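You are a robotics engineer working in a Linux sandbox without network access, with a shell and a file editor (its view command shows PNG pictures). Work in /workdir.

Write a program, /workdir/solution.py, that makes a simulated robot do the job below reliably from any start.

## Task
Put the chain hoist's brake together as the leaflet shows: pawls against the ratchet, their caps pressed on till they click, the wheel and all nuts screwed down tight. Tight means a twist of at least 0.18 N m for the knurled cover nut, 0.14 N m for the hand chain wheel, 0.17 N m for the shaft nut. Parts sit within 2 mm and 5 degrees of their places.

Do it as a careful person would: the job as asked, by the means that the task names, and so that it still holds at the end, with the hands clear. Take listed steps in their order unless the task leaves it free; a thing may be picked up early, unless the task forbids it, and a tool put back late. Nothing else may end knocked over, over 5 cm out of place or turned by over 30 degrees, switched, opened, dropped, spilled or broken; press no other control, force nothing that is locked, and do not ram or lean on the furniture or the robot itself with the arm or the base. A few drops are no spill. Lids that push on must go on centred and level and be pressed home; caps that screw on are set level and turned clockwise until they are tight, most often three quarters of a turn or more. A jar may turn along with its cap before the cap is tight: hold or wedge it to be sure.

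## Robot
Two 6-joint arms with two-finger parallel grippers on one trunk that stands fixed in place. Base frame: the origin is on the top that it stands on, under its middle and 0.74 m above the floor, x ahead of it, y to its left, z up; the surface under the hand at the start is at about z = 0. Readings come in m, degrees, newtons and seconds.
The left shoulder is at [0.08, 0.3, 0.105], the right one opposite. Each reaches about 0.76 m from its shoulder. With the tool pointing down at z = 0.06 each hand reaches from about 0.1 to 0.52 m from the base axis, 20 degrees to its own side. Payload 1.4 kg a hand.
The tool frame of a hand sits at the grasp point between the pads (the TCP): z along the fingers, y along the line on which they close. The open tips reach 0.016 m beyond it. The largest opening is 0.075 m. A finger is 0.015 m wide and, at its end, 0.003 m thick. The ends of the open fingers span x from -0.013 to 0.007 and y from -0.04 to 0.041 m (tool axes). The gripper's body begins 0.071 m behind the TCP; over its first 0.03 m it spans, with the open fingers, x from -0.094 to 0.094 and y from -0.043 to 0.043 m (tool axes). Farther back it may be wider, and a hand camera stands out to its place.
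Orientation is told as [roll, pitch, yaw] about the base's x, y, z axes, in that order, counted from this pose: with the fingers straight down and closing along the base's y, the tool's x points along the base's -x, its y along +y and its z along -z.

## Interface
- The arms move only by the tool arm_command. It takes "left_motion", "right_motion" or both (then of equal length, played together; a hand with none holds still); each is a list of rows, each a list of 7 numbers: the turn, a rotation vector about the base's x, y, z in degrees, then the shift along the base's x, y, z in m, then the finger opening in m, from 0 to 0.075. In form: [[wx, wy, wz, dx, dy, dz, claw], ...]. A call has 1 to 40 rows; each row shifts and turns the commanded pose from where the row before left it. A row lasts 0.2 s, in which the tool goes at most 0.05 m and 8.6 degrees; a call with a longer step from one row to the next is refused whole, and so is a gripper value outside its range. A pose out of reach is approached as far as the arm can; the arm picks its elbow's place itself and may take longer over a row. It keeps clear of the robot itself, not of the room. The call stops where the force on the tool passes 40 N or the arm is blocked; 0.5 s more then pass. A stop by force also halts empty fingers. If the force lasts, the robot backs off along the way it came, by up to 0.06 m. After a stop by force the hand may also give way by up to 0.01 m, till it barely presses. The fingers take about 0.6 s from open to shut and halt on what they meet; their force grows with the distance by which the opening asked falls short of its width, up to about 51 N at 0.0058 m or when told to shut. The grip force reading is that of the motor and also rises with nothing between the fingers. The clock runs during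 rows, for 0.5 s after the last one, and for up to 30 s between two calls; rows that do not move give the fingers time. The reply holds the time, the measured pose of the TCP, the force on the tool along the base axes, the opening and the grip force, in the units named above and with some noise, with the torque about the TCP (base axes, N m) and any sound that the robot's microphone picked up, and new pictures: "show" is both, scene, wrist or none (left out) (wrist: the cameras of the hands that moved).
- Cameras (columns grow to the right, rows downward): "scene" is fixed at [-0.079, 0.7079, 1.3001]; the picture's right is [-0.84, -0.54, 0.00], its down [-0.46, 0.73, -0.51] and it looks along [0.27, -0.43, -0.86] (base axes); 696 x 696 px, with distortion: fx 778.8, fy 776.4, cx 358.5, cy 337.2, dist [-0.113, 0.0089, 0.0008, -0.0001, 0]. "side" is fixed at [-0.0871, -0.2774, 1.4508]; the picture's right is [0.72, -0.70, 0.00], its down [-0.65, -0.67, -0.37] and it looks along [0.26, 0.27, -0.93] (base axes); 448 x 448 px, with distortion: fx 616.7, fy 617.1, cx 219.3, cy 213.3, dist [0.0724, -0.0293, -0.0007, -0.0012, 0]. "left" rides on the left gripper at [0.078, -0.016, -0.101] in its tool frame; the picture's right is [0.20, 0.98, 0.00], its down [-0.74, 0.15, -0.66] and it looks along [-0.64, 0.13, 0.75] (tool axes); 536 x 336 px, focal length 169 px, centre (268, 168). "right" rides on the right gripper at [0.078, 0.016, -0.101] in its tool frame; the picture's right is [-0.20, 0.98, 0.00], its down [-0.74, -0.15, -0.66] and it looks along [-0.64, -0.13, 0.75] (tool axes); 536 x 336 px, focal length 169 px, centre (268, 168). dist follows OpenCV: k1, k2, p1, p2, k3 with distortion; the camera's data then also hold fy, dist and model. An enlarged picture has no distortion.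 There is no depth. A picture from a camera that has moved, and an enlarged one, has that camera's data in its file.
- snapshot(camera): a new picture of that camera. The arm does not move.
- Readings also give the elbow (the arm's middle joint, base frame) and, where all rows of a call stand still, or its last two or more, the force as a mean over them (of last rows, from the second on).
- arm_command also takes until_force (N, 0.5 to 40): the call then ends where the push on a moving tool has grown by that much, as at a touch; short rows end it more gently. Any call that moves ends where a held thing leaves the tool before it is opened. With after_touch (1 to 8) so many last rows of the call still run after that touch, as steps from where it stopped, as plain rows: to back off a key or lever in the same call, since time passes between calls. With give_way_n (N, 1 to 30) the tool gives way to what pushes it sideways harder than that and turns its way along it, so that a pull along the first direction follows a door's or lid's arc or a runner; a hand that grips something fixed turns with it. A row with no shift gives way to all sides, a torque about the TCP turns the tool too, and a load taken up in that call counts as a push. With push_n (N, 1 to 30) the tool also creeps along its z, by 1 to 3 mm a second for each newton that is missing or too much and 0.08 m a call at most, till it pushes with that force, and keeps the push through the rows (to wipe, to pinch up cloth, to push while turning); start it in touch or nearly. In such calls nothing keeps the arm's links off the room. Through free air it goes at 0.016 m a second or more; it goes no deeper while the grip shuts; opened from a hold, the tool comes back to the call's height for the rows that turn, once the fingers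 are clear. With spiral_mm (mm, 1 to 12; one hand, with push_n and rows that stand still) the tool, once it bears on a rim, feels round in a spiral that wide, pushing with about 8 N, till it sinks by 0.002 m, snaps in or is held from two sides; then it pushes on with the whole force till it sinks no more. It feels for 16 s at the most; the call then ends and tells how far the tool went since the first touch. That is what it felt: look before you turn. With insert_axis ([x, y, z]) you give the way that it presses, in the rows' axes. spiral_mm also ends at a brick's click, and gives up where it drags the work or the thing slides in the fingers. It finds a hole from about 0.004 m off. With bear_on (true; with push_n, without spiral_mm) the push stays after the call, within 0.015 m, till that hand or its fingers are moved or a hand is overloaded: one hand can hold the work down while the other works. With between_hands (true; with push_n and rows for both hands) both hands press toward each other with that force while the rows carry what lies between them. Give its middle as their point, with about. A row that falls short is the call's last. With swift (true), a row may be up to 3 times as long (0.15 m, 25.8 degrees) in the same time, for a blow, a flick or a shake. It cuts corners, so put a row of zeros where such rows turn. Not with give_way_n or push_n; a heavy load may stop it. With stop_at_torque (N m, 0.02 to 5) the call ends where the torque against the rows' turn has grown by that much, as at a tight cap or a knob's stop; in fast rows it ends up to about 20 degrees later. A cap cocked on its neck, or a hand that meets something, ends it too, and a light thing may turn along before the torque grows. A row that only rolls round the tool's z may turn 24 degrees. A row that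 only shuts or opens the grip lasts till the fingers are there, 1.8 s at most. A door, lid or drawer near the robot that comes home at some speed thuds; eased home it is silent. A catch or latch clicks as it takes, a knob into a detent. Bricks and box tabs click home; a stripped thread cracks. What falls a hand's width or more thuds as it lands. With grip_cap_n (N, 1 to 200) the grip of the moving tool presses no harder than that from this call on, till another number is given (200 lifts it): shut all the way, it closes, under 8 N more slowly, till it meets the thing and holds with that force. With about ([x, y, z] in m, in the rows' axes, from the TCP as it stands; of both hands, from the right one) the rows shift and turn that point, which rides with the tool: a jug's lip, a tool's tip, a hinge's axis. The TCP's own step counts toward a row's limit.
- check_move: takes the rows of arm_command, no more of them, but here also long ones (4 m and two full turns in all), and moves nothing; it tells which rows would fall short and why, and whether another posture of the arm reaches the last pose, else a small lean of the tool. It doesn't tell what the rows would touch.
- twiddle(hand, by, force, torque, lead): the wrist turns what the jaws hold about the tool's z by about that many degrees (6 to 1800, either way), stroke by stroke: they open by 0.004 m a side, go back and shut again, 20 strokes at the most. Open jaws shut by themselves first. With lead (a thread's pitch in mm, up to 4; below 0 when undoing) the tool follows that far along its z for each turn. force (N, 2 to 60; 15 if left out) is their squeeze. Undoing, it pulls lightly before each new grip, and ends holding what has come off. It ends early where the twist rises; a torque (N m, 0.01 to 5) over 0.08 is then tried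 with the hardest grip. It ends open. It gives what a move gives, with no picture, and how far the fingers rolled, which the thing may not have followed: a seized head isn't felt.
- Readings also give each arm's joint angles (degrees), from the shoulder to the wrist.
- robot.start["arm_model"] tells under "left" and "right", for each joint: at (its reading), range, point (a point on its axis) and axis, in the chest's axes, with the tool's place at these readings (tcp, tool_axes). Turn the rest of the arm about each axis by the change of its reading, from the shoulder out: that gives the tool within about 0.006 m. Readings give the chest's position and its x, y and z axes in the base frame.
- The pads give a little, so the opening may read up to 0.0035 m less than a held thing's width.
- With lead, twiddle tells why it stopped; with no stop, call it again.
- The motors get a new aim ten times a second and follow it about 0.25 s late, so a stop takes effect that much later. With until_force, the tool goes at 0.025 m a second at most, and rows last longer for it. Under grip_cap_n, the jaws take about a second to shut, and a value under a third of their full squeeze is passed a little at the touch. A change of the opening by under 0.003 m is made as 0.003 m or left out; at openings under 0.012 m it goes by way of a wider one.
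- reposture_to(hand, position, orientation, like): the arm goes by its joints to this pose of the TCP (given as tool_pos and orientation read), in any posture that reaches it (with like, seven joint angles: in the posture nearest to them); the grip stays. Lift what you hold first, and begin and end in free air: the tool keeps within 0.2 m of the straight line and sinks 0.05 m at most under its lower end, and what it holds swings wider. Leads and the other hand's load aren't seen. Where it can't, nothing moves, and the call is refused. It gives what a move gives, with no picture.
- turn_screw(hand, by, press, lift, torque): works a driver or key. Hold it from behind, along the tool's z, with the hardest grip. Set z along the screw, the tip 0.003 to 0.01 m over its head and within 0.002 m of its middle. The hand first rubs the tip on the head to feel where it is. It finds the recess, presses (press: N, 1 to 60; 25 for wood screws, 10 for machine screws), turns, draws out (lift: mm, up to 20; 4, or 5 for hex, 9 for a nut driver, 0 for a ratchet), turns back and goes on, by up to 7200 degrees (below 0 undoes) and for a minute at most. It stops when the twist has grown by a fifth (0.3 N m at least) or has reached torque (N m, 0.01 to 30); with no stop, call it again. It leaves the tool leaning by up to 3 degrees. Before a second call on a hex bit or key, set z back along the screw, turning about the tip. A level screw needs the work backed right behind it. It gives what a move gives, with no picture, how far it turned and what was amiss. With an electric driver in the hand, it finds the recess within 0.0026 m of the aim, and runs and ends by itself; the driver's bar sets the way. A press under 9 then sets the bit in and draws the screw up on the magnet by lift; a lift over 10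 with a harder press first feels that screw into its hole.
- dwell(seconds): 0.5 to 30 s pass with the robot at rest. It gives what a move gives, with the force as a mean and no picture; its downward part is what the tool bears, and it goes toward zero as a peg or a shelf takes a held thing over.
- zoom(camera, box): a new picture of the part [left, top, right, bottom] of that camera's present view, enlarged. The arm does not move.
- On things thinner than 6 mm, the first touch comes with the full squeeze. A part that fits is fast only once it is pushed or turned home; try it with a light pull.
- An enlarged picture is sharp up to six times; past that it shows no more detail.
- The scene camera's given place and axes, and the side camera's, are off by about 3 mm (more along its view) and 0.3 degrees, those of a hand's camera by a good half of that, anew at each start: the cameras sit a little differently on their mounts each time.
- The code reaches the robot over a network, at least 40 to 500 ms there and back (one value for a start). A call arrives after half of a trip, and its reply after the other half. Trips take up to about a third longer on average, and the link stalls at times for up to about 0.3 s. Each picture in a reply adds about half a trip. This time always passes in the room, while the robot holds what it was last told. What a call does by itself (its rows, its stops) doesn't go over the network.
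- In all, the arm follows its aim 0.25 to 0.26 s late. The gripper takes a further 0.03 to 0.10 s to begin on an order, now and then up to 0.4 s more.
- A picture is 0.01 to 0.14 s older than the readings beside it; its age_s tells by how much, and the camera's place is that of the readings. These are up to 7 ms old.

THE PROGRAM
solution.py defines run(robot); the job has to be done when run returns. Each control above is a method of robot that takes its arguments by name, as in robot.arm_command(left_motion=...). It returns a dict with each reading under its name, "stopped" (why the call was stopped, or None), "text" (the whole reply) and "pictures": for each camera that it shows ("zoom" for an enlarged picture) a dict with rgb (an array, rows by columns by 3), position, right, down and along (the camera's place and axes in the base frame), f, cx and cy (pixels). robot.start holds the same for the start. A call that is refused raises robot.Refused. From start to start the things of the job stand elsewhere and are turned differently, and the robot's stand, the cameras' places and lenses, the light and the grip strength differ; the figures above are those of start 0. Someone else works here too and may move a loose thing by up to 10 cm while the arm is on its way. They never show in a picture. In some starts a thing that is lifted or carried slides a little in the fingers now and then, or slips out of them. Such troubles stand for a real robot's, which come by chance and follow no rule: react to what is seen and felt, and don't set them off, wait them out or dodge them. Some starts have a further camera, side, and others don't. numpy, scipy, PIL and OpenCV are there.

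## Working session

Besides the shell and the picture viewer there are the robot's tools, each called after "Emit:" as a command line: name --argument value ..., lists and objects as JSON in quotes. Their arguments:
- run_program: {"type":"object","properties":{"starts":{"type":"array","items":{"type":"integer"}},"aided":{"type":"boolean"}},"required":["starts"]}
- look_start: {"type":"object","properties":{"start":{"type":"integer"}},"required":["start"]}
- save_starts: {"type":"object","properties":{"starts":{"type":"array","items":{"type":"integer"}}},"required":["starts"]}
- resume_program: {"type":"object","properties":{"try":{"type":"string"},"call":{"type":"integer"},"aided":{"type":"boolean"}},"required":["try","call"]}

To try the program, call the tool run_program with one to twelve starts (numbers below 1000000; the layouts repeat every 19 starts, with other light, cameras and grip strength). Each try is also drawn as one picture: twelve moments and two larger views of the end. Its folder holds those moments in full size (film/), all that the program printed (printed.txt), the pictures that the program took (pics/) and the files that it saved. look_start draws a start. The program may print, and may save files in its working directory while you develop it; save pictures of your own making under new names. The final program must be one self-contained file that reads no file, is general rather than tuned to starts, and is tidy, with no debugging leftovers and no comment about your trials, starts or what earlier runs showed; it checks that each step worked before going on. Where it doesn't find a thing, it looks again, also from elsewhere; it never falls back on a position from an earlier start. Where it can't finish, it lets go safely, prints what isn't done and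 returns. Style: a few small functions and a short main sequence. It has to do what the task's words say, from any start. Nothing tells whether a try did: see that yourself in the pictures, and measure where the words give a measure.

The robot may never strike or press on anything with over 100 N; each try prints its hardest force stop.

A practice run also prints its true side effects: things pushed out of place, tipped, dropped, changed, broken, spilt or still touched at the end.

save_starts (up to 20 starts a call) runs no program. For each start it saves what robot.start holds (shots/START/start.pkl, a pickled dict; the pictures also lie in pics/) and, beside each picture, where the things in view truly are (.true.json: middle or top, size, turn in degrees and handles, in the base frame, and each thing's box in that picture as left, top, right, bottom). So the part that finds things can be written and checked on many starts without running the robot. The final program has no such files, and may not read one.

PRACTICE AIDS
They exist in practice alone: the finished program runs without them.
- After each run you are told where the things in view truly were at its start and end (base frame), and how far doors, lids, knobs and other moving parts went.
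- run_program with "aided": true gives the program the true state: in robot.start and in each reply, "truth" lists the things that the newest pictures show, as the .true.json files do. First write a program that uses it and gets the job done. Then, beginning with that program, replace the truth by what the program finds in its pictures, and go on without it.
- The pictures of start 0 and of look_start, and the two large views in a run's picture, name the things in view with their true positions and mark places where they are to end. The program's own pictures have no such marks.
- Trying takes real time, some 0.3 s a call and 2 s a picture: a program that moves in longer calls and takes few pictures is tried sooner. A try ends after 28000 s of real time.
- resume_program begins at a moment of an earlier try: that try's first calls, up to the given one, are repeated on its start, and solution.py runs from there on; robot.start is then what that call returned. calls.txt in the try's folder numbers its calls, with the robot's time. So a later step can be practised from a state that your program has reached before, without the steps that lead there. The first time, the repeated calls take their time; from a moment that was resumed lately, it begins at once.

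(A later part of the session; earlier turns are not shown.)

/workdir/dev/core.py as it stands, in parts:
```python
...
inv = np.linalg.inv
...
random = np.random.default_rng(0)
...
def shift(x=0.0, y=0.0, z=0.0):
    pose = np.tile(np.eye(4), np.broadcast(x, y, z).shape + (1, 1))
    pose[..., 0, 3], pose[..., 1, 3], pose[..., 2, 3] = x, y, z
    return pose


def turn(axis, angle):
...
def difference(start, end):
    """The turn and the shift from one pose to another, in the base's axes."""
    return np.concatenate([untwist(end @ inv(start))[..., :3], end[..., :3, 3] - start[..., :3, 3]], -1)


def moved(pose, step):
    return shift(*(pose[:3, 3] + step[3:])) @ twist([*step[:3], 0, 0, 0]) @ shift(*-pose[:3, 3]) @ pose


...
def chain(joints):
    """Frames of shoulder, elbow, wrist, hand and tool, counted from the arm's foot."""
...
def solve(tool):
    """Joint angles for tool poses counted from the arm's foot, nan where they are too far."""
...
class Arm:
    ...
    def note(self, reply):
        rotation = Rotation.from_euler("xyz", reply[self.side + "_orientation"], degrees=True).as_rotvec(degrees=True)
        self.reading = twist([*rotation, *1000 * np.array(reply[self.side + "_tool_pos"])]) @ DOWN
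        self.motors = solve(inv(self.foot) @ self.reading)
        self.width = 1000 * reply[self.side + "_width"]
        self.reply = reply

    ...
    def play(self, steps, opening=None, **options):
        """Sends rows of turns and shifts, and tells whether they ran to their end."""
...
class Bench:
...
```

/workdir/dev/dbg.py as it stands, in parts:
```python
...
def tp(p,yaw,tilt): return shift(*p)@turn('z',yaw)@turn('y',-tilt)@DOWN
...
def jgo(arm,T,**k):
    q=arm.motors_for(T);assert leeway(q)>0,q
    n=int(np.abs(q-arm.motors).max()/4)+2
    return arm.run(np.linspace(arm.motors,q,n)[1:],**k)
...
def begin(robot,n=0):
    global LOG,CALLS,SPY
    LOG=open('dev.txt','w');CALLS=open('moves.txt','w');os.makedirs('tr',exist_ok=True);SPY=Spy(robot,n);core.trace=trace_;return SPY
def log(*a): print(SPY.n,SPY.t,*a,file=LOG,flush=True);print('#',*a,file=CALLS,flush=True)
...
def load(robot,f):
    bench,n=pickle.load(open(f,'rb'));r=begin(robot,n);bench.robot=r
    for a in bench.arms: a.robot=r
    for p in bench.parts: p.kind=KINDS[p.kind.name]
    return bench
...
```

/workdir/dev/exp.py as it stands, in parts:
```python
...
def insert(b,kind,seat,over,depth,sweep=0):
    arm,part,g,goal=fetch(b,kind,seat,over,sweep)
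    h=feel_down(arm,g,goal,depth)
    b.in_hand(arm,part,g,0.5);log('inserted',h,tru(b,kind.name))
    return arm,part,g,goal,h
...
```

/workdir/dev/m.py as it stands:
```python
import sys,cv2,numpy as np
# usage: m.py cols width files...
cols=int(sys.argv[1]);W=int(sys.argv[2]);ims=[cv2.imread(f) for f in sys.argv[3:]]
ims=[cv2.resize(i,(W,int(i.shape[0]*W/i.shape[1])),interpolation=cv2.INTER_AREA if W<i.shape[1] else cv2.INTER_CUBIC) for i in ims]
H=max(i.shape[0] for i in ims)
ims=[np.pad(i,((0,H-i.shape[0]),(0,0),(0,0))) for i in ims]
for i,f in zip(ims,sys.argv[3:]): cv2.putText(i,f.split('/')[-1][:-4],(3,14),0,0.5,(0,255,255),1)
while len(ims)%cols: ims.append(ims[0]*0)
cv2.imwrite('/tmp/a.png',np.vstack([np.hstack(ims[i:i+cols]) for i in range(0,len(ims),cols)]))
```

```bash
cd /workdir; cat > solution.py <<'EOF'
import sys; sys.path.insert(0,'/workdir/dev')
from dbg import *
def run(robot):
    b=Bench(begin(robot));rng=np.random.default_rng(1);D=[]
    for arm in b.arms[:1]:
        q=arm.motors.copy()
        def go(qn,rows=1,tag=''):
            nonlocal q
            T=arm.foot@chain(np.linspace(q,qn,rows+1))[-1];q=qn.copy()
            arm.play(difference(T[:-1],T[1:]));r=arm.reply
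            D.append((tag,arm.side,q.copy(),arm.motors.copy(),rows,r[arm.side+'_contact_force'],r[arm.side+'_torque'],r[arm.side+'_joint angles'] if arm.side+'_joint angles' in r else None,r['time_s']))
        go(q,1,'still')
        for p,yaw,tilt in (((380,330,220),-20,30),((450,400,200),40,35)):
            go(solve(inv(arm.foot)@tp(p,yaw,tilt)),12,'far')
            for j in range(6):
                for d in [1]*5+[-1]*10+[1]*5:
                    go(q+np.eye(6)[j]*d*(0.2 if j<3 else 0.4),1,f'j{j}')
            q0=q.copy()
            for i in range(60):
                go(q0+rng.normal(size=6)*rng.choice([0.3,1,3]),int(rng.choice([2,4,8])),'rand')
    pickle.dump(D,open('D.pkl','wb'))
EOF
```

```text
(no output)
```

Emit:
run_program --starts '[0,20]'

```text
start 0: the program ran to its end; ended at 388 s after 363 calls; force stops 0; side effects: none; picture: runs/024_start0/film.png
truly, at the start (base frame, m): brake hub middle [0.356, 0.449, 0.03], turned -123.0 degrees; friction disc middle [0.433, 0.403, 0.023], turned -123.0 degrees; friction disc middle [0.387, 0.331, 0.023], turned -123.0 degrees; bronze bush middle [0.313, 0.382, 0.024], turned -123.0 degrees; ratchet ring middle [0.338, 0.256, 0.024], turned -123.0 degrees; check washer middle [0.272, 0.32, 0.023], turned -123.0 degrees; pawl middle [0.218, -0.125, 0.004], turned -79.0 degrees; pawl middle [0.311, -0.098, 0.004], turned -75.0 degrees; wheel guard middle [0.45, -0.26, 0.009], turned 173.0 degrees; pawl cap middle [0.317, -0.181, 0.006], turned -78.0 degrees; knurled cover nut middle [0.382, -0.164, 0.007], turned -86.0 degrees; pawl cap middle [0.127, -0.219, 0.006], turned 119.0 degrees; knurled cover nut middle [0.279, -0.396, 0.007], turned 31.0 degrees; hand chain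 wheel middle [0.499, -0.104, 0.02], turned -2.0 degrees; shaft nut middle [0.1, -0.002, 0.006], turned -113.0 degrees; brake parts rest middle [0.348, 0.354, 0.011], turned -123.0 degrees
truly, at the end (base frame, m): brake hub middle [0.356, 0.449, 0.03], turned -123.0 degrees; friction disc middle [0.433, 0.403, 0.023], turned -123.0 degrees; friction disc middle [0.387, 0.331, 0.023], turned -123.0 degrees; bronze bush middle [0.313, 0.382, 0.024], turned -123.0 degrees; ratchet ring middle [0.338, 0.256, 0.024], turned -123.0 degrees; check washer middle [0.272, 0.32, 0.023], turned -123.0 degrees; pawl middle [0.218, -0.125, 0.004], turned -79.0 degrees; pawl middle [0.311, -0.098, 0.004], turned -75.0 degrees; wheel guard middle [0.45, -0.26, 0.009], turned 173.0 degrees; pawl cap middle [0.317, -0.181, 0.006], turned -78.0 degrees; knurled cover nut middle [0.382, -0.164, 0.007], turned -86.0 degrees; pawl cap middle [0.127, -0.219, 0.006], turned 119.0 degrees; knurled cover nut middle [0.279, -0.396, 0.007], turned 31.0 degrees; hand chain wheel middle [0.499, -0.104, 0.02], turned -2.0 degrees; shaft nut middle [0.1, -0.002, 0.006], turned -113.0 degrees; brake parts rest middle [0.348, 0.354, 0.011], turned -123.0 degrees

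start 20: the program ran to its end; ended at 411 s after 363 calls; force stops 0; side effects: none; picture: runs/024_start20/film.png
truly, at the start (base frame, m): brake hub middle [0.187, 0.467, 0.03], turned -81.0 degrees; friction disc middle [0.276, 0.485, 0.023], turned -81.0 degrees; friction disc middle [0.29, 0.4, 0.023], turned -81.0 degrees; bronze bush middle [0.201, 0.389, 0.024], turned -81.0 degrees; ratchet ring middle [0.305, 0.313, 0.024], turned -81.0 degrees; check washer middle [0.213, 0.315, 0.023], turned -81.0 degrees; pawl middle [0.215, 0.072, 0.004], turned -118.0 degrees; pawl middle [0.21, -0.046, 0.004], turned -68.0 degrees; wheel guard middle [0.57, -0.104, 0.009], turned -80.0 degrees; pawl cap middle [0.165, -0.077, 0.006], turned 2.0 degrees; knurled cover nut middle [0.276, -0.206, 0.007], turned 167.0 degrees; pawl cap middle [0.195, -0.188, 0.006], turned 109.0 degrees; knurled cover nut middle [0.366, -0.233, 0.007], turned -144.0 degrees; hand chain wheel middle [0.347, -0.082, 0.02], turned -99.0 degrees; shaft nut middle [0.23, 0.197, 0.006], turned -146.0 degrees; brake parts rest middle [0.246, 0.391, 0.011], turned -81.0 degrees
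truly, at the end (base frame, m): brake hub middle [0.187, 0.467, 0.03], turned -81.0 degrees; friction disc middle [0.276, 0.485, 0.023], turned -81.0 degrees; friction disc middle [0.29, 0.4, 0.023], turned -81.0 degrees; bronze bush middle [0.201, 0.389, 0.024], turned -81.0 degrees; ratchet ring middle [0.305, 0.313, 0.024], turned -81.0 degrees; check washer middle [0.213, 0.315, 0.023], turned -81.0 degrees; pawl middle [0.215, 0.072, 0.004], turned -118.0 degrees; pawl middle [0.21, -0.046, 0.004], turned -68.0 degrees; wheel guard middle [0.57, -0.104, 0.009], turned -80.0 degrees; pawl cap middle [0.165, -0.077, 0.006], turned 2.0 degrees; knurled cover nut middle [0.276, -0.206, 0.007], turned 167.0 degrees; pawl cap middle [0.195, -0.188, 0.006], turned 109.0 degrees; knurled cover nut middle [0.366, -0.233, 0.007], turned -144.0 degrees; hand chain wheel middle [0.347, -0.082, 0.02], turned -99.0 degrees; shaft nut middle [0.23, 0.197, 0.006], turned -146.0 degrees; hoist brake leaflet middle [0.594, 0.432, 0.133], turned -87.0 degrees
```

```bash
cd /workdir; cat > dev/t15.py <<'EOF'
import pickle,numpy as np,sys
np.set_printoptions(precision=2,suppress=True,linewidth=200)
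for s in (0,20):
    D=pickle.load(open(f'/workdir/runs/024_start{s}/D.pkl','rb'))
    for j in range(6):
        rows=[d for d in D if d[0]==f'j{j}'][:20]
        c=np.array([d[2][j] for d in rows]);m=np.array([d[3][j] for d in rows])
        print(s,j,'err',(m-c))
EOF
python3 dev/t15.py
```

```text
0 0 err [-0.   -0.18 -0.29 -0.24 -0.05 -0.    0.01  0.09  0.12  0.26  0.1  -0.08 -0.07  0.15  0.43  0.15  0.1   0.04  0.06  0.07]
0 1 err [ 0.15 -0.12 -0.24 -0.38  0.07  0.2   0.39  0.13  0.33  0.4   0.03  0.12  0.31  0.04  0.24 -0.01 -0.22 -0.02  0.09 -0.2 ]
0 2 err [ 0.1  -0.14  0.31 -0.03 -0.2  -0.43 -0.25 -0.42 -0.27 -0.46 -0.35 -0.05 -0.06 -0.26 -0.32 -0.49 -0.52 -0.34 -0.14 -0.34]
0 3 err [-0.   -0.34 -0.05 -0.46 -0.5   0.22  0.65  0.46  0.31  0.7   0.69  0.2   0.53  0.32  0.58  0.01 -0.41 -0.44 -0.26 -0.35]
0 4 err [-0.1  -0.26 -0.24 -0.48 -0.73 -0.34  0.03  0.01  0.32  0.38  0.42  0.45  0.36  0.64  0.33 -0.01 -0.23 -0.12 -0.2  -0.55]
0 5 err [-0.1  -0.43 -0.46 -0.1  -0.15  0.17  0.4   0.35  0.65  0.17  0.33  0.68  0.4   0.71  0.28 -0.04 -0.28 -0.42 -0.48 -0.16]
20 0 err [-0.18 -0.14 -0.16 -0.16 -0.06 -0.04 -0.04  0.08  0.05  0.25  0.14  0.12  0.16  0.15  0.01 -0.03  0.04 -0.04 -0.03 -0.05]
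20 1 err [-0.14 -0.15 -0.21 -0.02 -0.11  0.01  0.23  0.44 -0.08  0.09  0.23  0.12  0.14  0.35  0.11 -0.04 -0.15 -0.25  0.12 -0.01]
20 2 err [ 0.12 -0.17 -0.05  0.04  0.14  0.1  -0.33 -0.16  0.08 -0.1  -0.1  -0.21 -0.26 -0.25 -0.25 -0.37 -0.25 -0.22 -0.06 -0.02]
20 3 err [-0.13 -0.12 -0.09 -0.1  -0.36  0.25  0.31  0.26  0.28  0.35  0.48  0.43  0.5   0.47  0.33 -0.06 -0.09 -0.23 -0.18 -0.15]
20 4 err [-0.27 -0.07 -0.2  -0.02 -0.49 -0.09  0.33  0.21  0.01  0.31  0.17 -0.13  0.38  0.27  0.12 -0.24 -0.08 -0.16 -0.07 -0.5 ]
20 5 err [-0.19 -0.37 -0.51 -0.21 -0.47 -0.06  0.21  0.16  0.33  0.39  0.48  0.37  0.49  0.34  0.38 -0.13 -0.28 -0.56 -0.17 -0.36]
```

```bash
cd /workdir; cat > dev/t15.py <<'EOF'
import pickle,numpy as np,sys
sys.path.insert(0,'dev')
from core import *
np.set_printoptions(precision=2,suppress=True,linewidth=200)
D=pickle.load(open(f'/workdir/runs/024_start0/D.pkl','rb'))
q0=D[1][2]
print(q0,D[1][7])
for d in D[2:44]: print(d[0],(d[2]-q0)[:2],d[3]-q0,np.array(d[5]))
for s in (0,20):
  D=pickle.load(open(f'/workdir/runs/024_start{s}/D.pkl','rb'))
  E=[];S=[];P=[];R=[]
  for a,b in zip(D,D[1:]):
    if b[0]=='rand': E.append(b[3]-b[2]);S.append(b[2]-a[3]);P.append(difference(chain(b[2])[-1],chain(b[3])[-1]));R.append(b[4])
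  E,S,P,R=map(np.array,(E,S,P,R))
  print('std',E.std(0),'mean',E.mean(0),'cart',P.std(0))
  for lo,hi in ((0.3,0.8),(.8,2),(2,20)):
    print(lo,[ (round(float((E[m,j]*np.sign(S[m,j])).mean()),2),round(float((E[m,j]*np.sign(S[m,j])).std()),2)) for j in range(6) for m in [(abs(S[:,j])>lo)&(abs(S[:,j])<hi)]])
EOF
python3 dev/t15.py
```

```text
[  9.29  -2.17  86.65  68.8  -14.16 -25.91] [-9.3, -2.0, 0.0, 86.1, 69.4, 76.0, -25.7]
j0 [0.2 0. ] [ 0.2   0.14 -0.38  0.59 -0.    0.01] [3.3 0.4 2.7]
j0 [0.4 0. ] [ 0.22 -0.04 -0.13  0.48  0.07 -0.01] [ 3.4 -0.3  1.5]
j0 [0.6 0. ] [ 0.31  0.12 -0.35  0.44  0.04  0.03] [-3.4 -1.3 -2.6]
j0 [0.8 0. ] [ 0.56  0.29 -0.49  0.42  0.01  0.15] [-1.7 -0.9 -2.4]
j0 [1. 0.] [ 0.95  0.36 -0.74  0.48  0.02  0.11] [-1.5 -1.4 -2.6]
j0 [0.8 0. ] [ 0.8   0.31 -0.55  0.33  0.04  0.15] [ 0.7 -0.4  1.6]
j0 [0.6 0. ] [ 0.61  0.28 -0.48  0.36  0.12  0.21] [2.6 0.9 1.8]
j0 [0.4 0. ] [ 0.49  0.33 -0.55  0.45  0.   -0.04] [2.4 1.9 2.2]
j0 [0.2 0. ] [ 0.32  0.31 -0.34  0.44  0.08  0.06] [-1.6  1.  -1.4]
j0 [0. 0.] [ 0.26  0.26 -0.4   0.45  0.06 -0.04] [-1.3  0.7 -1.5]
j0 [-0.2  0. ] [-0.1   0.3  -0.41  0.41  0.08  0.01] [-1.   1.2 -0.6]
j0 [-0.4  0. ] [-0.48  0.27 -0.47  0.41  0.03  0.02] [0.2 1.2 0.4]
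j0 [-0.6  0. ] [-0.67  0.21 -0.41  0.44 -0.02  0.09] [1.6 1.4 0.3]
j0 [-0.8  0. ] [-0.65  0.2  -0.39  0.43 -0.03  0.07] [-0.1  0.4 -0.2]
j0 [-1.  0.] [-0.57  0.26 -0.42  0.45 -0.11 -0.27] [-0.9 -0.6 -0.9]
j0 [-0.8  0. ] [-0.65  0.31 -0.65  0.46 -0.03 -0.16] [ 0.6 -0.1  1.1]
j0 [-0.6  0. ] [-0.5   0.36 -0.52  0.51 -0.   -0.17] [3.4 1.  3.5]
j0 [-0.4  0. ] [-0.36  0.22 -0.32  0.45 -0.02 -0.21] [2.  0.2 2.2]
j0 [-0.2  0. ] [-0.14  0.2  -0.27  0.41  0.02 -0.31] [ 2.1 -0.4  0.9]
j0 [0. 0.] [ 0.07  0.27 -0.33  0.41  0.01 -0.31] [-1.6 -0.4 -2.3]
j1 [0.  0.2] [ 0.03  0.35 -0.29  0.5   0.03 -0.34] [ 2.  -0.1  3.7]
j1 [0.  0.4] [-0.03  0.28  0.18  0.16 -0.08 -0.39] [1.1 1.3 2.7]
j1 [0.  0.6] [-0.07  0.36  0.07  0.24  0.02 -0.11] [-1.  -1.1 -1.4]
j1 [0.  0.8] [ 0.04  0.42  0.18 -0.   -0.07 -0.18] [ 0.5 -0.4  1.6]
j1 [0. 1.] [-0.06  1.07 -0.03  0.1   0.01 -0.04] [-3.2 -1.5 -3.2]
j1 [0.  0.8] [-0.05  1.   -0.14  0.07 -0.03 -0.09] [ 0.8  0.2 -0.6]
j1 [0.  0.6] [ 0.01  0.99 -0.18  0.13 -0.06 -0.15] [ 0.  -0.2 -2.1]
j1 [0.  0.4] [-0.12  0.53  0.11  0.    0.09 -0.14] [ 0.3  0.1 -2.2]
j1 [0.  0.2] [-0.2   0.53 -0.2  -0.    0.04 -0.08] [-2.1 -1.2 -1.8]
j1 [0. 0.] [-0.13  0.4  -0.26  0.06  0.06 -0.11] [ 0.2  0.8 -1.5]
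j1 [ 0.  -0.2] [-0.03 -0.17 -0.09  0.14  0.02 -0.2 ] [1.9 0.3 1.3]
j1 [ 0.  -0.4] [ 0.08 -0.28 -0.06  0.19  0.05 -0.12] [ 0.7 -0.8 -1.8]
j1 [ 0.  -0.6] [ 0.05 -0.29 -0.38  0.32  0.02 -0.13] [ 0.6  1.  -0.8]
j1 [ 0.  -0.8] [-0.24 -0.76 -0.05  0.06  0.11 -0.12] [3.5 1.6 2.6]
j1 [ 0. -1.] [-0.17 -0.76 -0.09  0.1   0.13 -0.1 ] [ 0.9  0.3 -0.4]
j1 [ 0.  -0.8] [-0.11 -0.81  0.02  0.07  0.05 -0.08] [-1.  -1.2 -2.3]
j1 [ 0.  -0.6] [-0.08 -0.82  0.41 -0.08  0.04 -0.16] [0.7 0.2 1.8]
j1 [ 0.  -0.4] [-0.13 -0.42 -0.04  0.06  0.11 -0.13] [-2.8 -1.  -3.2]
j1 [ 0.  -0.2] [-0.13 -0.11 -0.15  0.11  0.06 -0.12] [-2.4 -0.2 -1.7]
j1 [0. 0.] [-0.14 -0.2   0.17  0.02  0.02 -0.13] [0.9 0.1 2.4]
j2 [0. 0.] [-0.09 -0.07  0.3  -0.11 -0.01 -0.13] [-2.9  0.1 -4. ]
j2 [0. 0.] [ 0.06  0.09  0.26  0.03 -0.07 -0.14] [1.1 0.  0.4]
std [0.17 0.33 0.5  0.38 0.33 0.3 ] mean [-0.05  0.3  -0.42  0.21 -0.   -0.09] cart [0.3  0.29 0.28 1.5  1.01 1.14]
0.3 [(-0.06, 0.14), (-0.15, 0.42), (-0.18, 0.55), (-0.12, 0.29), (-0.23, 0.15), (-0.17, 0.2)]
0.8 [(-0.02, 0.18), (-0.11, 0.41), (-0.1, 0.53), (-0.24, 0.37), (-0.28, 0.15), (-0.22, 0.2)]
2 [(-0.06, 0.18), (-0.26, 0.37), (-0.21, 0.75), (-0.36, 0.4), (-0.36, 0.19), (-0.33, 0.22)]
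std [0.15 0.32 0.53 0.43 0.27 0.31] mean [-0.04  0.33 -0.46  0.25  0.03 -0.03] cart [0.27 0.3  0.26 1.39 0.99 1.  ]
0.3 [(-0.0, 0.17), (-0.23, 0.45), (-0.19, 0.51), (-0.13, 0.34), (-0.16, 0.16), (-0.23, 0.13)]
0.8 [(-0.05, 0.16), (-0.13, 0.43), (-0.16, 0.68), (-0.36, 0.35), (-0.27, 0.19), (-0.25, 0.2)]
2 [(-0.05, 0.14), (-0.22, 0.41), (-0.3, 0.74), (-0.45, 0.41), (-0.26, 0.16), (-0.32, 0.18)]
```

```bash
cd /workdir; cat > solution.py <<'EOF'
import sys; sys.path.insert(0,'/workdir/dev')
from dbg import *
def run(robot):
    b=Bench(begin(robot));arm=b.arms[0]
    T=tp((380,330,220),-20,30);jgo(arm,T);T=arm.command
    def rec(tag): log(tag,difference(T,arm.reading),arm.reply['left_contact_force'])
    rec('arrive')
    for i in range(6): arm.note(b.robot.dwell(seconds=0.5));rec('dwell')
    for i in range(3): arm.note(b.robot.dwell(seconds=3));rec('dwell3')
    for i in range(8): arm.play(np.zeros((1,6)));rec('zero')
    for i in range(3): arm.play(np.zeros((10,6)));rec('zero10')
    for i in range(10): arm.play(np.array([[0,0,0,0,0,-0.5]]));T=shift(z=-0.5)@T;rec('down.5')
    for i in range(3): arm.note(b.robot.dwell(seconds=0.5));rec('dwell')
    for i in range(8): arm.play(np.array([[0,0,0,0,0,-0.5]]*8));T=shift(z=-4)@T;rec('down4')
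    for i in range(8): arm.play(np.array([[0,0,0,0,0,4]]));T=shift(z=4)@T;rec('up4')
    for i in range(8): arm.play(np.array([[0,0,0,0,0,-4]]),until_force=10);T=shift(z=-4)@T;rec('down4uf')
    for i in range(8): arm.play(np.array([[0,0,0,0,0,0.2]]*20));T=shift(z=4)@T;rec('up4slow')
EOF
```

```text
(no output)
```

Emit:
run_program --starts '[0]'

```text
start 0: the program ran to its end; ended at 111 s after 66 calls; force stops 0; side effects: none; picture: runs/025_start0/film.png
truly, at the start (base frame, m): brake hub middle [0.356, 0.449, 0.03], turned -123.0 degrees; friction disc middle [0.433, 0.403, 0.023], turned -123.0 degrees; friction disc middle [0.387, 0.331, 0.023], turned -123.0 degrees; bronze bush middle [0.313, 0.382, 0.024], turned -123.0 degrees; ratchet ring middle [0.338, 0.256, 0.024], turned -123.0 degrees; check washer middle [0.272, 0.32, 0.023], turned -123.0 degrees; pawl middle [0.218, -0.125, 0.004], turned -79.0 degrees; pawl middle [0.311, -0.098, 0.004], turned -75.0 degrees; wheel guard middle [0.45, -0.26, 0.009], turned 173.0 degrees; pawl cap middle [0.317, -0.181, 0.006], turned -78.0 degrees; knurled cover nut middle [0.382, -0.164, 0.007], turned -86.0 degrees; pawl cap middle [0.127, -0.219, 0.006], turned 119.0 degrees; knurled cover nut middle [0.279, -0.396, 0.007], turned 31.0 degrees; hand chain wheel middle [0.499, -0.104, 0.02], turned -2.0 degrees; shaft nut middle [0.1, -0.002, 0.006], turned -113.0 degrees; brake parts rest middle [0.348, 0.354, 0.011], turned -123.0 degrees
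truly, at the end (base frame, m): brake hub middle [0.356, 0.449, 0.03], turned -123.0 degrees; friction disc middle [0.433, 0.403, 0.023], turned -123.0 degrees; friction disc middle [0.387, 0.331, 0.023], turned -123.0 degrees; bronze bush middle [0.313, 0.382, 0.024], turned -123.0 degrees; ratchet ring middle [0.338, 0.256, 0.024], turned -123.0 degrees; check washer middle [0.272, 0.32, 0.023], turned -123.0 degrees; pawl middle [0.218, -0.125, 0.004], turned -79.0 degrees; pawl middle [0.311, -0.098, 0.004], turned -75.0 degrees; wheel guard middle [0.45, -0.26, 0.009], turned 173.0 degrees; pawl cap middle [0.317, -0.181, 0.006], turned -78.0 degrees; knurled cover nut middle [0.382, -0.164, 0.007], turned -86.0 degrees; pawl cap middle [0.127, -0.219, 0.006], turned 119.0 degrees; knurled cover nut middle [0.279, -0.396, 0.007], turned 31.0 degrees; hand chain wheel middle [0.499, -0.104, 0.02], turned -2.0 degrees; shaft nut middle [0.1, -0.002, 0.006], turned -113.0 degrees; brake parts rest middle [0.348, 0.354, 0.011], turned -123.0 degrees
```

```bash
cd /workdir; cut -c1-110 runs/025_start0/dev.txt
```

```text
1 1.7 arrive [ 0.29  0.62  0.35 -1.2   0.35 -0.3 ] [2.6, -0.6, 1.9]
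2 2.8 dwell [ 0.34  0.5   0.3  -1.5   0.15 -0.2 ] [2.5, -0.7, 2.4]
3 3.8 dwell [ 0.34  0.5   0.3  -1.5   0.15 -0.3 ] [2.7, 0.5, 2.0]
4 4.9 dwell [ 0.34  0.5   0.3  -1.5   0.15 -0.3 ] [1.5, -0.5, 1.8]
5 6.0 dwell [ 0.34  0.5   0.3  -1.5   0.15 -0.3 ] [2.4, 0.0, 2.5]
6 7.0 dwell [ 0.34  0.5   0.3  -1.5   0.15 -0.3 ] [2.8, 0.3, 1.5]
7 8.1 dwell [ 0.34  0.5   0.3  -1.6   0.15 -0.3 ] [2.5, 0.0, 2.3]
8 11.7 dwell3 [ 0.34  0.5   0.3  -1.6   0.15 -0.3 ] [1.5, -0.5, 1.3]
9 15.2 dwell3 [ 0.34  0.5   0.3  -1.5   0.35 -0.3 ] [-0.4, -0.2, -0.3]
10 18.8 dwell3 [ 0.3   0.41  0.3  -1.5   0.35 -0.2 ] [-0.1, 0.2, -0.4]
11 19.6 zero [ 0.3   0.41  0.3  -1.5   0.35 -0.2 ] [0.0, 0.3, 0.5]
12 20.4 zero [ 0.3   0.41  0.3  -1.5   0.35 -0.1 ] [-0.3, -0.2, 0.0]
13 21.2 zero [ 0.3   0.41  0.3  -1.4   0.35 -0.1 ] [-0.6, 0.2, -0.3]
14 21.9 zero [ 0.3   0.41  0.3  -1.4   0.35 -0.1 ] [-0.5, -0.1, 0.0]
15 22.7 zero [ 0.3   0.41  0.3  -1.4   0.35 -0.1 ] [-0.1, 0.0, -1.2]
16 23.5 zero [ 0.3   0.41  0.3  -1.4   0.35 -0.1 ] [-0.3, -0.3, 0.2]
17 24.3 zero [ 0.3   0.41  0.3  -1.4   0.35 -0.1 ] [0.2, -0.5, -0.5]
18 25.0 zero [ 0.3   0.41  0.3  -1.4   0.35 -0.1 ] [0.3, -0.2, -0.2]
19 27.6 zero10 [ 0.3   0.41  0.3  -1.4   0.35 -0.  ] [-0.4, -0.4, -0.2]
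20 30.2 zero10 [ 0.3   0.41  0.3  -1.4   0.35 -0.  ] [0.4, -0.1, -0.5]
21 32.8 zero10 [ 0.3   0.41  0.3  -1.3   0.35 -0.  ] [-0.4, 0.0, 0.6]
22 33.5 down.5 [ 0.26  0.53  0.25 -1.7   0.05 -0.3 ] [2.4, 1.1, 2.3]
23 34.3 down.5 [ 0.26  0.53  0.25 -1.6   0.25 -0.1 ] [1.9, 0.5, 2.2]
24 35.1 down.5 [ 0.26  0.53  0.25 -1.6   0.25  0.4 ] [2.4, 0.5, 2.0]
25 35.9 down.5 [ 0.26  0.53  0.25 -1.4   0.05  0.3 ] [1.9, 0.5, 2.2]
26 36.6 down.5 [ 0.26  0.53  0.25 -1.6   1.55  0.1 ] [-0.4, -1.1, -0.4]
27 37.4 down.5 [ 0.26  0.53  0.05 -1.4   0.75  0.9 ] [-1.4, -1.3, -1.7]
28 38.2 down.5 [ 0.31  0.41  0.2  -1.    1.05 -0.2 ] [3.1, 0.0, 2.2]
29 39.0 down.5 [ 0.31  0.41  0.2  -1.    1.05  0.2 ] [2.4, 0.3, 2.1]
30 39.8 down.5 [ 0.22  0.43  0.05 -1.2   0.35 -0.3 ] [2.7, 0.6, 2.8]
31 40.5 down.5 [ 0.31  0.41  0.1  -0.8   0.65 -0.3 ] [1.8, 0.8, 1.4]
32 41.6 dwell [ 0.31  0.41  0.1  -0.8   0.65 -0.4 ] [1.6, 0.1, 1.5]
33 42.7 dwell [ 0.31  0.41  0.1  -0.9   0.65 -0.4 ] [1.6, 0.5, 2.4]
34 43.8 dwell [ 0.31  0.41  0.1  -0.9   0.65 -0.4 ] [1.2, -0.1, 1.4]
35 45.9 down4 [ 0.26  0.53  0.05 -1.8   0.65 -0.  ] [2.5, 0.8, 2.9]
36 48.1 down4 [ 0.31  0.41  0.1  -1.    0.85 -0.  ] [2.9, 0.3, 1.4]
37 50.3 down4 [ 0.26  0.53 -0.05 -2.   -0.55 -0.3 ] [2.8, 1.2, 2.6]
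38 52.5 down4 [ 0.31  0.41  0.1  -2.    0.25  0.5 ] [2.5, 0.7, 1.7]
39 54.6 down4 [ 0.27  0.31 -0.1  -0.9  -0.25  0.4 ] [-0.2, 0.2, 1.1]
40 56.8 down4 [ 0.31  0.41  0.1  -0.6   0.45 -0.4 ] [1.7, 0.2, 0.7]
41 59.0 down4 [ 0.26  0.53 -0.05 -1.6  -0.15 -0.  ] [2.8, 1.2, 1.9]
42 61.2 down4 [ 0.22  0.43 -0.05 -1.3  -0.15 -0.4 ] [2.1, 0.8, 1.5]
43 62.0 up4 [ 0.33 -0.03 -0.1   0.5  -0.15 -0.  ] [-1.9, -0.4, -1.3]
44 62.7 up4 [ 0.38 -0.15  0.05  1.    0.85 -0.6 ] [-3.3, -1.3, -3.3]
45 63.5 up4 [ 0.38 -0.15  0.05  0.1   0.65  0.1 ] [-1.6, -0.3, -1.7]
46 64.3 up4 [ 0.38 -0.15  0.05  0.    0.85  0.7 ] [-2.3, 0.1, -3.5]
47 65.1 up4 [ 0.38 -0.15  0.15 -0.3   0.75  0.6 ] [-2.9, -0.9, -3.0]
48 65.9 up4 [ 0.38 -0.15  0.05  0.8   0.75  0.8 ] [-2.9, -1.7, -3.0]
49 66.7 up4 [ 0.34 -0.25 -0.05  0.1   0.25  0.3 ] [-3.1, 1.1, -3.8]
50 67.4 up4 [ 0.34 -0.25 -0.05  0.1   0.25  0.5 ] [-2.5, -1.7, -3.7]
51 68.2 down4uf [ 0.27  0.31 -0.   -1.5  -0.35 -0.2 ] [4.2, 0.7, 2.6]
52 69.0 down4uf [ 0.31  0.4  -0.   -0.5   0.25  0.2 ] [2.0, 0.0, 2.0]
53 69.8 down4uf [ 0.22  0.43 -0.15 -0.8  -0.45 -1.6 ] [3.5, 0.9, 2.9]
54 70.5 down4uf [ 0.22  0.43 -0.05 -1.5   0.25 -0.9 ] [2.4, 0.4, 2.6]
55 71.3 down4uf [ 0.26  0.53 -0.05 -1.    0.25 -1.1 ] [3.9, 1.1, 2.1]
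56 72.3 down4uf [ 0.22  0.43  0.05 -1.1   0.55 -0.7 ] [4.3, 0.9, 3.0]
57 73.1 down4uf [ 0.22  0.43 -0.05 -1.3  -0.05 -0.2 ] [3.9, 1.3, 1.3]
58 73.9 down4uf [ 0.22  0.43 -0.15 -1.3  -0.45  0.2 ] [3.8, 0.8, 3.4]
59 78.5 up4slow [ 0.3  -0.12 -0.1   0.7   0.05 -0.3 ] [-2.7, -1.1, -2.2]
60 83.0 up4slow [ 0.3  -0.12  0.1   0.9   1.45  0.3 ] [-2.3, -1.0, -0.9]
61 87.6 up4slow [ 0.38 -0.15 -0.05  0.4  -0.05 -0.4 ] [-0.8, 0.3, -1.4]
62 92.2 up4slow [ 0.38 -0.15 -0.05  0.7   0.65  0.8 ] [-2.6, -0.6, -2.8]
63 96.8 up4slow [ 0.3  -0.12 -0.    1.    1.05  1.  ] [-1.6, -1.2, -2.7]
64 101.3 up4slow [ 0.38 -0.15  0.05  0.6   0.85  0.5 ] [-1.4, -1.3, -2.3]
65 105.9 up4slow [ 0.34 -0.25  0.05 -0.1   1.05  0.7 ] [-2.6, -1.1, -3.0]
66 110.5 up4slow [ 0.3  -0.12 -0.1   0.2   0.05  0.7 ] [1.3, -0.5, 1.8]
```

```bash
cd /workdir; cat > solution.py <<'EOF'
import sys; sys.path.insert(0,'/workdir/dev')
from dbg import *
def run(robot):
    b=Bench(begin(robot));rng=np.random.default_rng(1);D=[]
    arm=b.arms[1];q=arm.motors.copy()
    def go(qn,rows=1,tag='',**k):
        nonlocal q
        T=arm.foot@chain(np.linspace(q,qn,rows+1))[-1];q=qn.copy()
        ok=arm.play(difference(T[:-1],T[1:]),0,**k);r=arm.reply
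        D.append((tag,arm.side,q.copy(),arm.motors.copy(),rows,r[arm.side+'_contact_force'],r[arm.side+'_torque'],ok,r['time_s']))
    ik=lambda T: solve(inv(arm.foot)@T)
    for p,yaw,tilt in (((330,-520,60),-40,30),((380,-560,60),20,15)):
        go(ik(tp(p,yaw,tilt)),14,'far');T=tp(p,yaw,tilt)
        for i in range(40):
            T=shift(z=-2)@T;go(ik(T),2,'down')
            if (arm.reading-T)[2,3]>4: break
        for i in range(40):
            go(ik(moved(T,rng.normal(size=6)*[1,1,1,2,2,1.5])),3,'rand')
        go(ik(tp(p,yaw,tilt)),6,'far')
    pickle.dump(D,open('D.pkl','wb'))
EOF
cat > dev/t16.py <<'EOF'
import pickle,numpy as np,sys,glob
sys.path.insert(0,'/workdir/dev')
from core import *
np.set_printoptions(precision=2,suppress=True,linewidth=200)
def jac(q):
    T=chain(q+np.vstack([np.zeros(6),0.01*np.eye(6)]))[-1]
    return difference(np.repeat(T[:1],6,0),T[1:]).T/0.01   # deg/deg, mm/deg
for f in sys.argv[1:]:
    D=pickle.load(open(f,'rb'));tau=[];E=[]
    for d in D:
        if d[0] in('far','still'): continue
        J=jac(d[3]);tau.append(J[:3].T@np.array(d[6])+J[3:].T@np.array(d[5])*57.3e-3);E.append(d[3]-d[2])
    tau=np.array(tau);E=np.array(E)
    print(f,len(E),'tau std',tau.std(0),'E std',E.std(0))
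    for j in range(6):
        c=np.polyfit(tau[:,j],E[:,j],1);print(j,'deg/Nm %.3f off %.2f'%tuple(c),'K Nm/rad %.0f'%(57.3/c[0]),'res %.2f'%(E[:,j]-np.polyval(c,tau[:,j])).std())
    W=np.linalg.lstsq(np.c_[tau,np.ones(len(tau))],E,rcond=None)[0];print(W.T,(E-np.c_[tau,np.ones(len(tau))]@W).std(0))
EOF
```

```text
(no output)
```

Emit:
run_program --starts '[0]'

```text
start 0: the program ran to its end; ended at 150 s after 130 calls; force stops 0; side effects: none; picture: runs/026_start0/film.png
truly, at the start (base frame, m): brake hub middle [0.356, 0.449, 0.03], turned -123.0 degrees; friction disc middle [0.433, 0.403, 0.023], turned -123.0 degrees; friction disc middle [0.387, 0.331, 0.023], turned -123.0 degrees; bronze bush middle [0.313, 0.382, 0.024], turned -123.0 degrees; ratchet ring middle [0.338, 0.256, 0.024], turned -123.0 degrees; check washer middle [0.272, 0.32, 0.023], turned -123.0 degrees; pawl middle [0.218, -0.125, 0.004], turned -79.0 degrees; pawl middle [0.311, -0.098, 0.004], turned -75.0 degrees; wheel guard middle [0.45, -0.26, 0.009], turned 173.0 degrees; pawl cap middle [0.317, -0.181, 0.006], turned -78.0 degrees; knurled cover nut middle [0.382, -0.164, 0.007], turned -86.0 degrees; pawl cap middle [0.127, -0.219, 0.006], turned 119.0 degrees; knurled cover nut middle [0.279, -0.396, 0.007], turned 31.0 degrees; hand chain wheel middle [0.499, -0.104, 0.02], turned -2.0 degrees; shaft nut middle [0.1, -0.002, 0.006], turned -113.0 degrees; brake parts rest middle [0.348, 0.354, 0.011], turned -123.0 degrees
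truly, at the end (base frame, m): brake hub middle [0.356, 0.449, 0.03], turned -123.0 degrees; friction disc middle [0.433, 0.403, 0.023], turned -123.0 degrees; friction disc middle [0.387, 0.331, 0.023], turned -123.0 degrees; bronze bush middle [0.313, 0.382, 0.024], turned -123.0 degrees; ratchet ring middle [0.338, 0.256, 0.024], turned -123.0 degrees; check washer middle [0.272, 0.32, 0.023], turned -123.0 degrees; pawl middle [0.218, -0.125, 0.004], turned -79.0 degrees; pawl middle [0.311, -0.098, 0.004], turned -75.0 degrees; wheel guard middle [0.45, -0.26, 0.009], turned 173.0 degrees; pawl cap middle [0.317, -0.181, 0.006], turned -78.0 degrees; knurled cover nut middle [0.382, -0.164, 0.007], turned -86.0 degrees; pawl cap middle [0.127, -0.219, 0.006], turned 119.0 degrees; knurled cover nut middle [0.279, -0.396, 0.007], turned 31.0 degrees; hand chain wheel middle [0.499, -0.104, 0.02], turned -2.0 degrees; shaft nut middle [0.1, -0.002, 0.006], turned -113.0 degrees; brake parts rest middle [0.348, 0.354, 0.011], turned -123.0 degrees
```

```bash
cd /workdir; python3 dev/t16.py runs/026_start0/D.pkl runs/024_start0/D.pkl; sed -n '22,34p' runs/026_start0/moves.txt | cut -c1-150
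```

```text
runs/026_start0/D.pkl 126 tau std [0.25 2.15 1.49 0.61 0.11 0.09] E std [0.12 0.33 0.33 0.59 0.47 0.41]
0 deg/Nm 0.017 off 0.01 K Nm/rad 3332 res 0.12
1 deg/Nm 0.121 off -0.24 K Nm/rad 473 res 0.20
2 deg/Nm 0.130 off 0.14 K Nm/rad 442 res 0.26
3 deg/Nm 0.108 off 0.73 K Nm/rad 532 res 0.59
4 deg/Nm 1.003 off -0.02 K Nm/rad 57 res 0.46
5 deg/Nm 2.003 off -0.04 K Nm/rad 29 res 0.36
[[ 0.35  0.04 -0.07  0.08 -0.86 -0.16 -0.02]
 [-0.07  0.42 -0.48  0.45  0.34  0.68 -0.22]
 [ 0.28 -0.47  0.9  -1.06 -1.2  -1.17  0.17]
 [-0.44  1.   -1.93  2.5   1.35  1.76  0.11]
 [-2.96  0.43 -0.68  0.95  7.73  2.38  0.17]
 [-0.59  1.22 -1.92  2.75  2.04  5.25 -0.  ]] [0.11 0.17 0.25 0.41 0.32 0.27]
runs/024_start0/D.pkl 360 tau std [0.26 0.48 0.99 0.68 0.11 0.07] E std [0.13 0.27 0.42 0.31 0.24 0.23]
0 deg/Nm -0.011 off -0.04 K Nm/rad -5212 res 0.13
1 deg/Nm 0.036 off 0.25 K Nm/rad 1572 res 0.27
2 deg/Nm -0.011 off -0.39 K Nm/rad -5340 res 0.42
3 deg/Nm 0.017 off 0.23 K Nm/rad 3287 res 0.31
4 deg/Nm 0.354 off -0.04 K Nm/rad 162 res 0.24
5 deg/Nm 0.720 off -0.09 K Nm/rad 80 res 0.23
[[-0.09  0.22 -0.29  0.3   0.2   0.12 -0.04]
 [ 0.37 -0.3   0.65 -0.77 -0.85  0.55  0.24]
 [-0.73  0.58 -0.76  0.73  1.66 -0.88 -0.4 ]
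 [-0.36  1.46 -2.13  2.24  0.82  0.91  0.23]
 [-0.88  0.73 -0.96  0.93  2.07 -0.46 -0.05]
 [ 0.74 -0.05  0.04 -0.03 -1.07  1.77 -0.08]] [0.13 0.26 0.41 0.3  0.23 0.21]
22 23.9 r 2 [-0.0, -0.0, 0.0, 0.0, -0.0, -2.0] 0.0 {} -> [330.5, -518.6, 20.3] F [-3.4, 1.6, 8.0] M [0.04, 0.01, 0.05] w 0.0 37.2 
23 24.9 r 2 [0.0, 0.0, 0.0, -0.0, 0.0, -2.0] 0.0 {} -> [329.8, -519.3, 19.6] F [-2.6, 0.9, 14.5] M [0.08, 0.15, -0.01] w 0.0 37.9 
24 25.8 r 2 [-0.0, -0.0, 0.0, 0.0, 0.0, -2.0] 0.0 {} -> [329.7, -519.1, 19.2] F [-3.1, 2.9, 17.5] M [0.12, 0.16, -0.01] w 0.0 38.2 
25 27.0 r 3 [0.3, 0.8, 0.3, -2.6, 1.8, 0.7] 0.0 {} -> [329.6, -518.9, 19.5] F [-0.3, 0.9, 14.0] M [0.11, 0.08, 0.01] w 0.0 37.7 
26 28.2 r 3 [-0.9, -0.2, 0.0, 3.2, -1.8, 0.2] 0.0 {} -> [330.1, -518.7, 19.0] F [-7.3, 6.4, 17.5] M [0.07, 0.03, 0.03] w 0.0 37.0 
27 29.4 r 3 [-0.2, -0.7, -0.8, 0.6, 0.0, -1.3] 0.0 {} -> [330.0, -518.4, 18.7] F [-5.7, 4.0, 21.9] M [0.14, 0.14, 0.17] w 0.0 37.8 
28 30.5 r 3 [-0.0, -0.1, 0.5, -1.7, 2.5, 1.9] 0.0 {} -> [329.9, -518.2, 19.7] F [-1.4, 0.7, 13.3] M [0.13, 0.09, 0.01] w 0.0 37.2 
29 31.7 r 3 [-1.9, -1.6, -0.2, -0.3, -2.2, -1.2] 0.0 {} -> [329.0, -518.2, 19.3] F [-5.1, 4.7, 18.6] M [0.16, 0.14, 0.02] w 0.0 37.3 
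30 32.9 r 3 [4.8, 0.8, -0.1, 4.9, 0.9, 0.7] 0.0 {} -> [329.5, -519.5, 18.9] F [-8.2, 6.1, 19.7] M [0.01, 0.16, 0.01] w 0.0 37.5 
31 34.1 r 3 [-2.6, -0.5, 0.5, -3.9, -3.7, -2.0] 0.0 {} -> [328.7, -519.5, 18.4] F [-5.9, 6.5, 25.1] M [0.12, 0.22, -0.08] w 0.0 37.4 
32 35.2 r 3 [0.4, 0.7, -0.3, -0.0, 2.5, 0.3] 0.0 {} -> [329.9, -518.1, 19.0] F [-6.6, 3.9, 22.4] M [0.13, 0.15, -0.04] w 0.0 38.3 
33 36.4 r 3 [0.7, 1.8, 0.4, -1.8, 1.4, 0.0] 0.0 {} -> [330.2, -518.1, 19.1] F [-7.6, 5.5, 17.4] M [0.03, 0.06, -0.01] w 0.0 37.8 
34 37.6 r 3 [0.3, -2.0, 0.6, 1.6, -4.0, 0.3] 0.0 {} -> [329.2, -519.7, 18.7] F [-6.0, 6.1, 22.0] M [0.05, 0.18, -0.06] w 0.0 37.4 
```

```bash
cd /workdir; cat > dev/t17.py <<'EOF'
import pickle,numpy as np,sys,glob
sys.path.insert(0,'/workdir/dev')
from core import *
np.set_printoptions(precision=2,suppress=True,linewidth=200)
D=pickle.load(open('runs/026_start0/D.pkl','rb'))
R=[d for d in D if d[0]=='rand']
for blk in (R[:40],R[40:]):
    T=chain(blk[0][3])[-1];yaw=np.degrees(np.arctan2(T[1,2],T[0,2]));Z=turn('z',-yaw)[:3,:3];print('yaw',yaw,blk[0][3])
    E=np.array([difference(chain(d[2])[-1],chain(d[3])[-1]) for d in blk]);W=np.array([[*d[6],*d[5]] for d in blk])
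    E=np.c_[E[:,:3]@Z.T,E[:,3:]@Z.T];W=np.c_[W[:,:3]@Z.T,W[:,3:]@Z.T]
    A=np.c_[E,np.ones(40)];K=np.linalg.lstsq(A,W,rcond=None)[0];print(K.T,(W-A@K).std(0));print(inv(K[:6].T))
for d in D[14:26]: print(d[0],d[3]-d[2],difference(chain(d[2])[-1],chain(d[3])[-1]),d[5])
EOF
python3 dev/t17.py
```

```text
yaw -39.60120132230048 [-39.02   4.76 127.09  17.95  -0.29  -0.67]
[[ 0.06 -0.01  0.05 -0.   -0.    0.   -0.04]
 [ 0.01  0.13 -0.01  0.02  0.    0.03 -0.01]
 [-0.02  0.06  0.12  0.01  0.01  0.   -0.01]
 [ 0.19  2.48  0.43  1.42  0.29 -0.52 -2.69]
 [-0.41  0.31 -1.14  0.06  0.2  -0.12  1.04]
 [ 0.29  3.33 -0.73 -0.48 -0.3   2.7   4.02]] [0.04 0.05 0.04 2.11 0.66 2.17]
[[  15.46    9.98   -4.89   -0.14    0.12   -0.15]
 [ -12.81   66.75   -3.21   -1.32   -1.51   -1.17]
 [   3.67  -11.25    7.2     0.18    0.14    0.18]
 [  11.71 -124.15   -0.51    3.27    1.81    2.29]
 [  84.58 -185.67   42.47    3.37    9.74    3.37]
 [  26.76 -129.53   11.11    2.66    3.31    2.66]]
yaw 17.070867410649758 [-39.11  30.1   89.77  51.47  12.68  58.13]
[[ 0.1  -0.04  0.   -0.01 -0.02  0.02 -0.05]
 [ 0.05  0.08 -0.04  0.01 -0.02  0.02 -0.01]
 [-0.05 -0.02  0.07 -0.    0.02 -0.01  0.01]
 [ 5.32  1.75 -1.61  0.44 -1.36  0.49 -0.89]
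 [-7.55 -1.57  1.4  -0.3   1.9  -0.88  2.34]
 [ 0.85 -0.37 -1.56 -0.33 -0.14  2.15 -1.61]] [0.04 0.04 0.03 1.38 2.3  1.68]
[[  87.51   31.31   31.26    4.66    4.23   -0.33]
 [  39.42   34.8    13.37    1.41    1.61   -0.28]
 [ -15.8    -4.08   12.94   -0.7    -0.8     0.06]
 [-136.17 -105.83   20.25    0.47   -2.12    1.24]
 [ 353.1   131.4   134.23   19.95   18.42   -1.06]
 [ -37.45  -17.23   11.2    -0.74   -1.11    0.71]]
down [-0.23 -0.14 -0.09  0.43  0.27  0.28] [ 0.19  0.1   0.15 -1.3   0.    0.7 ] [0.3, -0.4, 1.7]
down [ 0.   -0.28 -0.08  0.66  0.2   0.17] [ 0.26  0.17  0.25 -1.1   1.5   1.1 ] [1.0, 0.2, 1.9]
down [ 0.2  -0.3   0.05  0.45  0.15  0.08] [ 0.19  0.1   0.35 -0.3   2.3   0.8 ] [-1.5, 0.6, 1.4]
down [ 0.18 -0.14 -0.18  0.51  0.26  0.1 ] [0.26 0.04 0.4  0.5  1.9  1.  ] [-0.6, -0.9, 2.2]
down [-0.01  0.03 -0.03  0.2   0.26  0.09] [ 0.26  0.04  0.2  -0.1   0.9  -0.3 ] [-0.4, 0.7, 2.4]
down [ 0.01 -0.02 -0.13  0.34  0.25  0.08] [0.26 0.04 0.2  0.   0.9  0.3 ] [-0.4, -0.2, 1.9]
down [-0.01 -0.04 -0.26  0.5   0.26  0.1 ] [0.26 0.04 0.2  0.1  0.7  0.9 ] [-0.5, -0.1, 2.1]
down [ 0.12 -0.22 -0.42  0.84  0.24  0.06] [0.26 0.04 0.3  0.5  1.4  2.3 ] [-3.4, 1.6, 8.0]
down [-0.05 -0.39 -0.56  1.16  0.28  0.13] [ 0.26  0.04  0.2  -0.2   0.7   3.6 ] [-2.6, 0.9, 14.5]
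down [-0.03 -0.62 -0.73  1.55  0.27  0.11] [ 0.26  0.04  0.2  -0.3   0.9   5.2 ] [-3.1, 2.9, 17.5]
rand [-0.01 -0.81  0.03 -0.28  0.26 -0.22] [-0.41 -1.03 -0.08  2.21 -0.71  4.83] [-0.3, 0.9, 14.0]
rand [-0.35 -0.66 -0.39  1.13  0.92 -0.14] [ 0.73 -0.48 -0.02 -0.49  1.24  4.18] [-7.3, 6.4, 17.5]
```

```bash
cd /workdir; awk '$1>=775 && $1<830' runs/023_start0/dev.txt | cut -c1-190 | head -24; cd runs/023_start0/tr; python3 /workdir/dev/m.py 3 536 0780_sight.jpg 0792_held.jpg 0803_held.jpg 0875_sight.jpg 0887_held.jpg 0899_held.jpg
```

```text
776 1120.9 PUT knurled cover nut left 3.47867153269066 False [360. 120. 163.] tilt 30.0
776 1120.9 path 84 top 246 pitch 179
778 1128.8 sight left 0.71 [-0.05  0.07 -1.02 -0.46  0.83 -1.14] [ 382.8  -163.49   -1.14]
780 1130.2 sight left 0.81 [-0.06  0.12 -0.09  0.61  0.24  0.16] [ 382.38 -163.59    0.16]
787 1136.6 grip left w 25.3 [ 378.46 -160.03   18.77]
789 1137.8 held left 0.66 [-0.54  0.06 -0.   -0.67  0.37 -0.55] [ 382.41 -162.13   26.7 ]
789 1137.8 path 30 top 255 pitch 168
791 1141.8 gauge left 0.56 [-0.92  0.45 -1.07 -1.16  1.28 -0.65] [358.84  51.28 109.35]
792 1141.8 held left 0.71 [ 0.03  0.08 -0.   -0.01  0.02 -0.09] [358.71 117.45 183.79]
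794 1144.5 feel [-1.01  1.68  8.99] 4 [-2.8, -1.8, 14.8]
796 1162.3 feel [-1.76 -0.7   8.96] 3 [2.4, -1.5, 11.2]
798 1180.3 feel [-2.61 -0.09  8.86] 2 [0.4, 1.1, 7.7]
800 1198.0 feel [-1.88 -0.26  8.58] 1 [-0.7, 2.0, 10.9]
802 1216.0 feel [-0.42  2.37  8.25] 0 [-0.1, -2.9, 14.1]
803 1216.0 held left 0.69 [-1.05  1.42 -0.    0.16  0.19 -0.08] [360.2  122.56 171.17]
803 1216.0 inserted 8.246907775927824 [([0.362, 0.124, 0.179], -13.0, 4, [0.172, 0.187])]
805 1220.8 stroke 0 True yaw -119.8 h 8.2 [ 0.89 -5.3   8.84] Mz 0.07 w 25.3 [(-131.0, 6, [0.171, 0.188])] 
814 1234.8 stroke 1 True yaw -119.5 h 7.7 [1.17 0.6  6.01] Mz 0.05 w 0.0 [(-76.0, 180, [0.164, 0.177])] 
821 1246.7 stroke 2 True yaw -119.5 h 7.2 [0.82 1.48 5.3 ] Mz 0.05 w 0.0 [(-76.0, 180, [0.164, 0.177])] 
827 1258.4 stroke 3 True yaw -119.5 h 6.8 [1.25 1.5  4.58] Mz 0.06 w 0.0 [(-76.0, 180, [0.164, 0.177])] 
```

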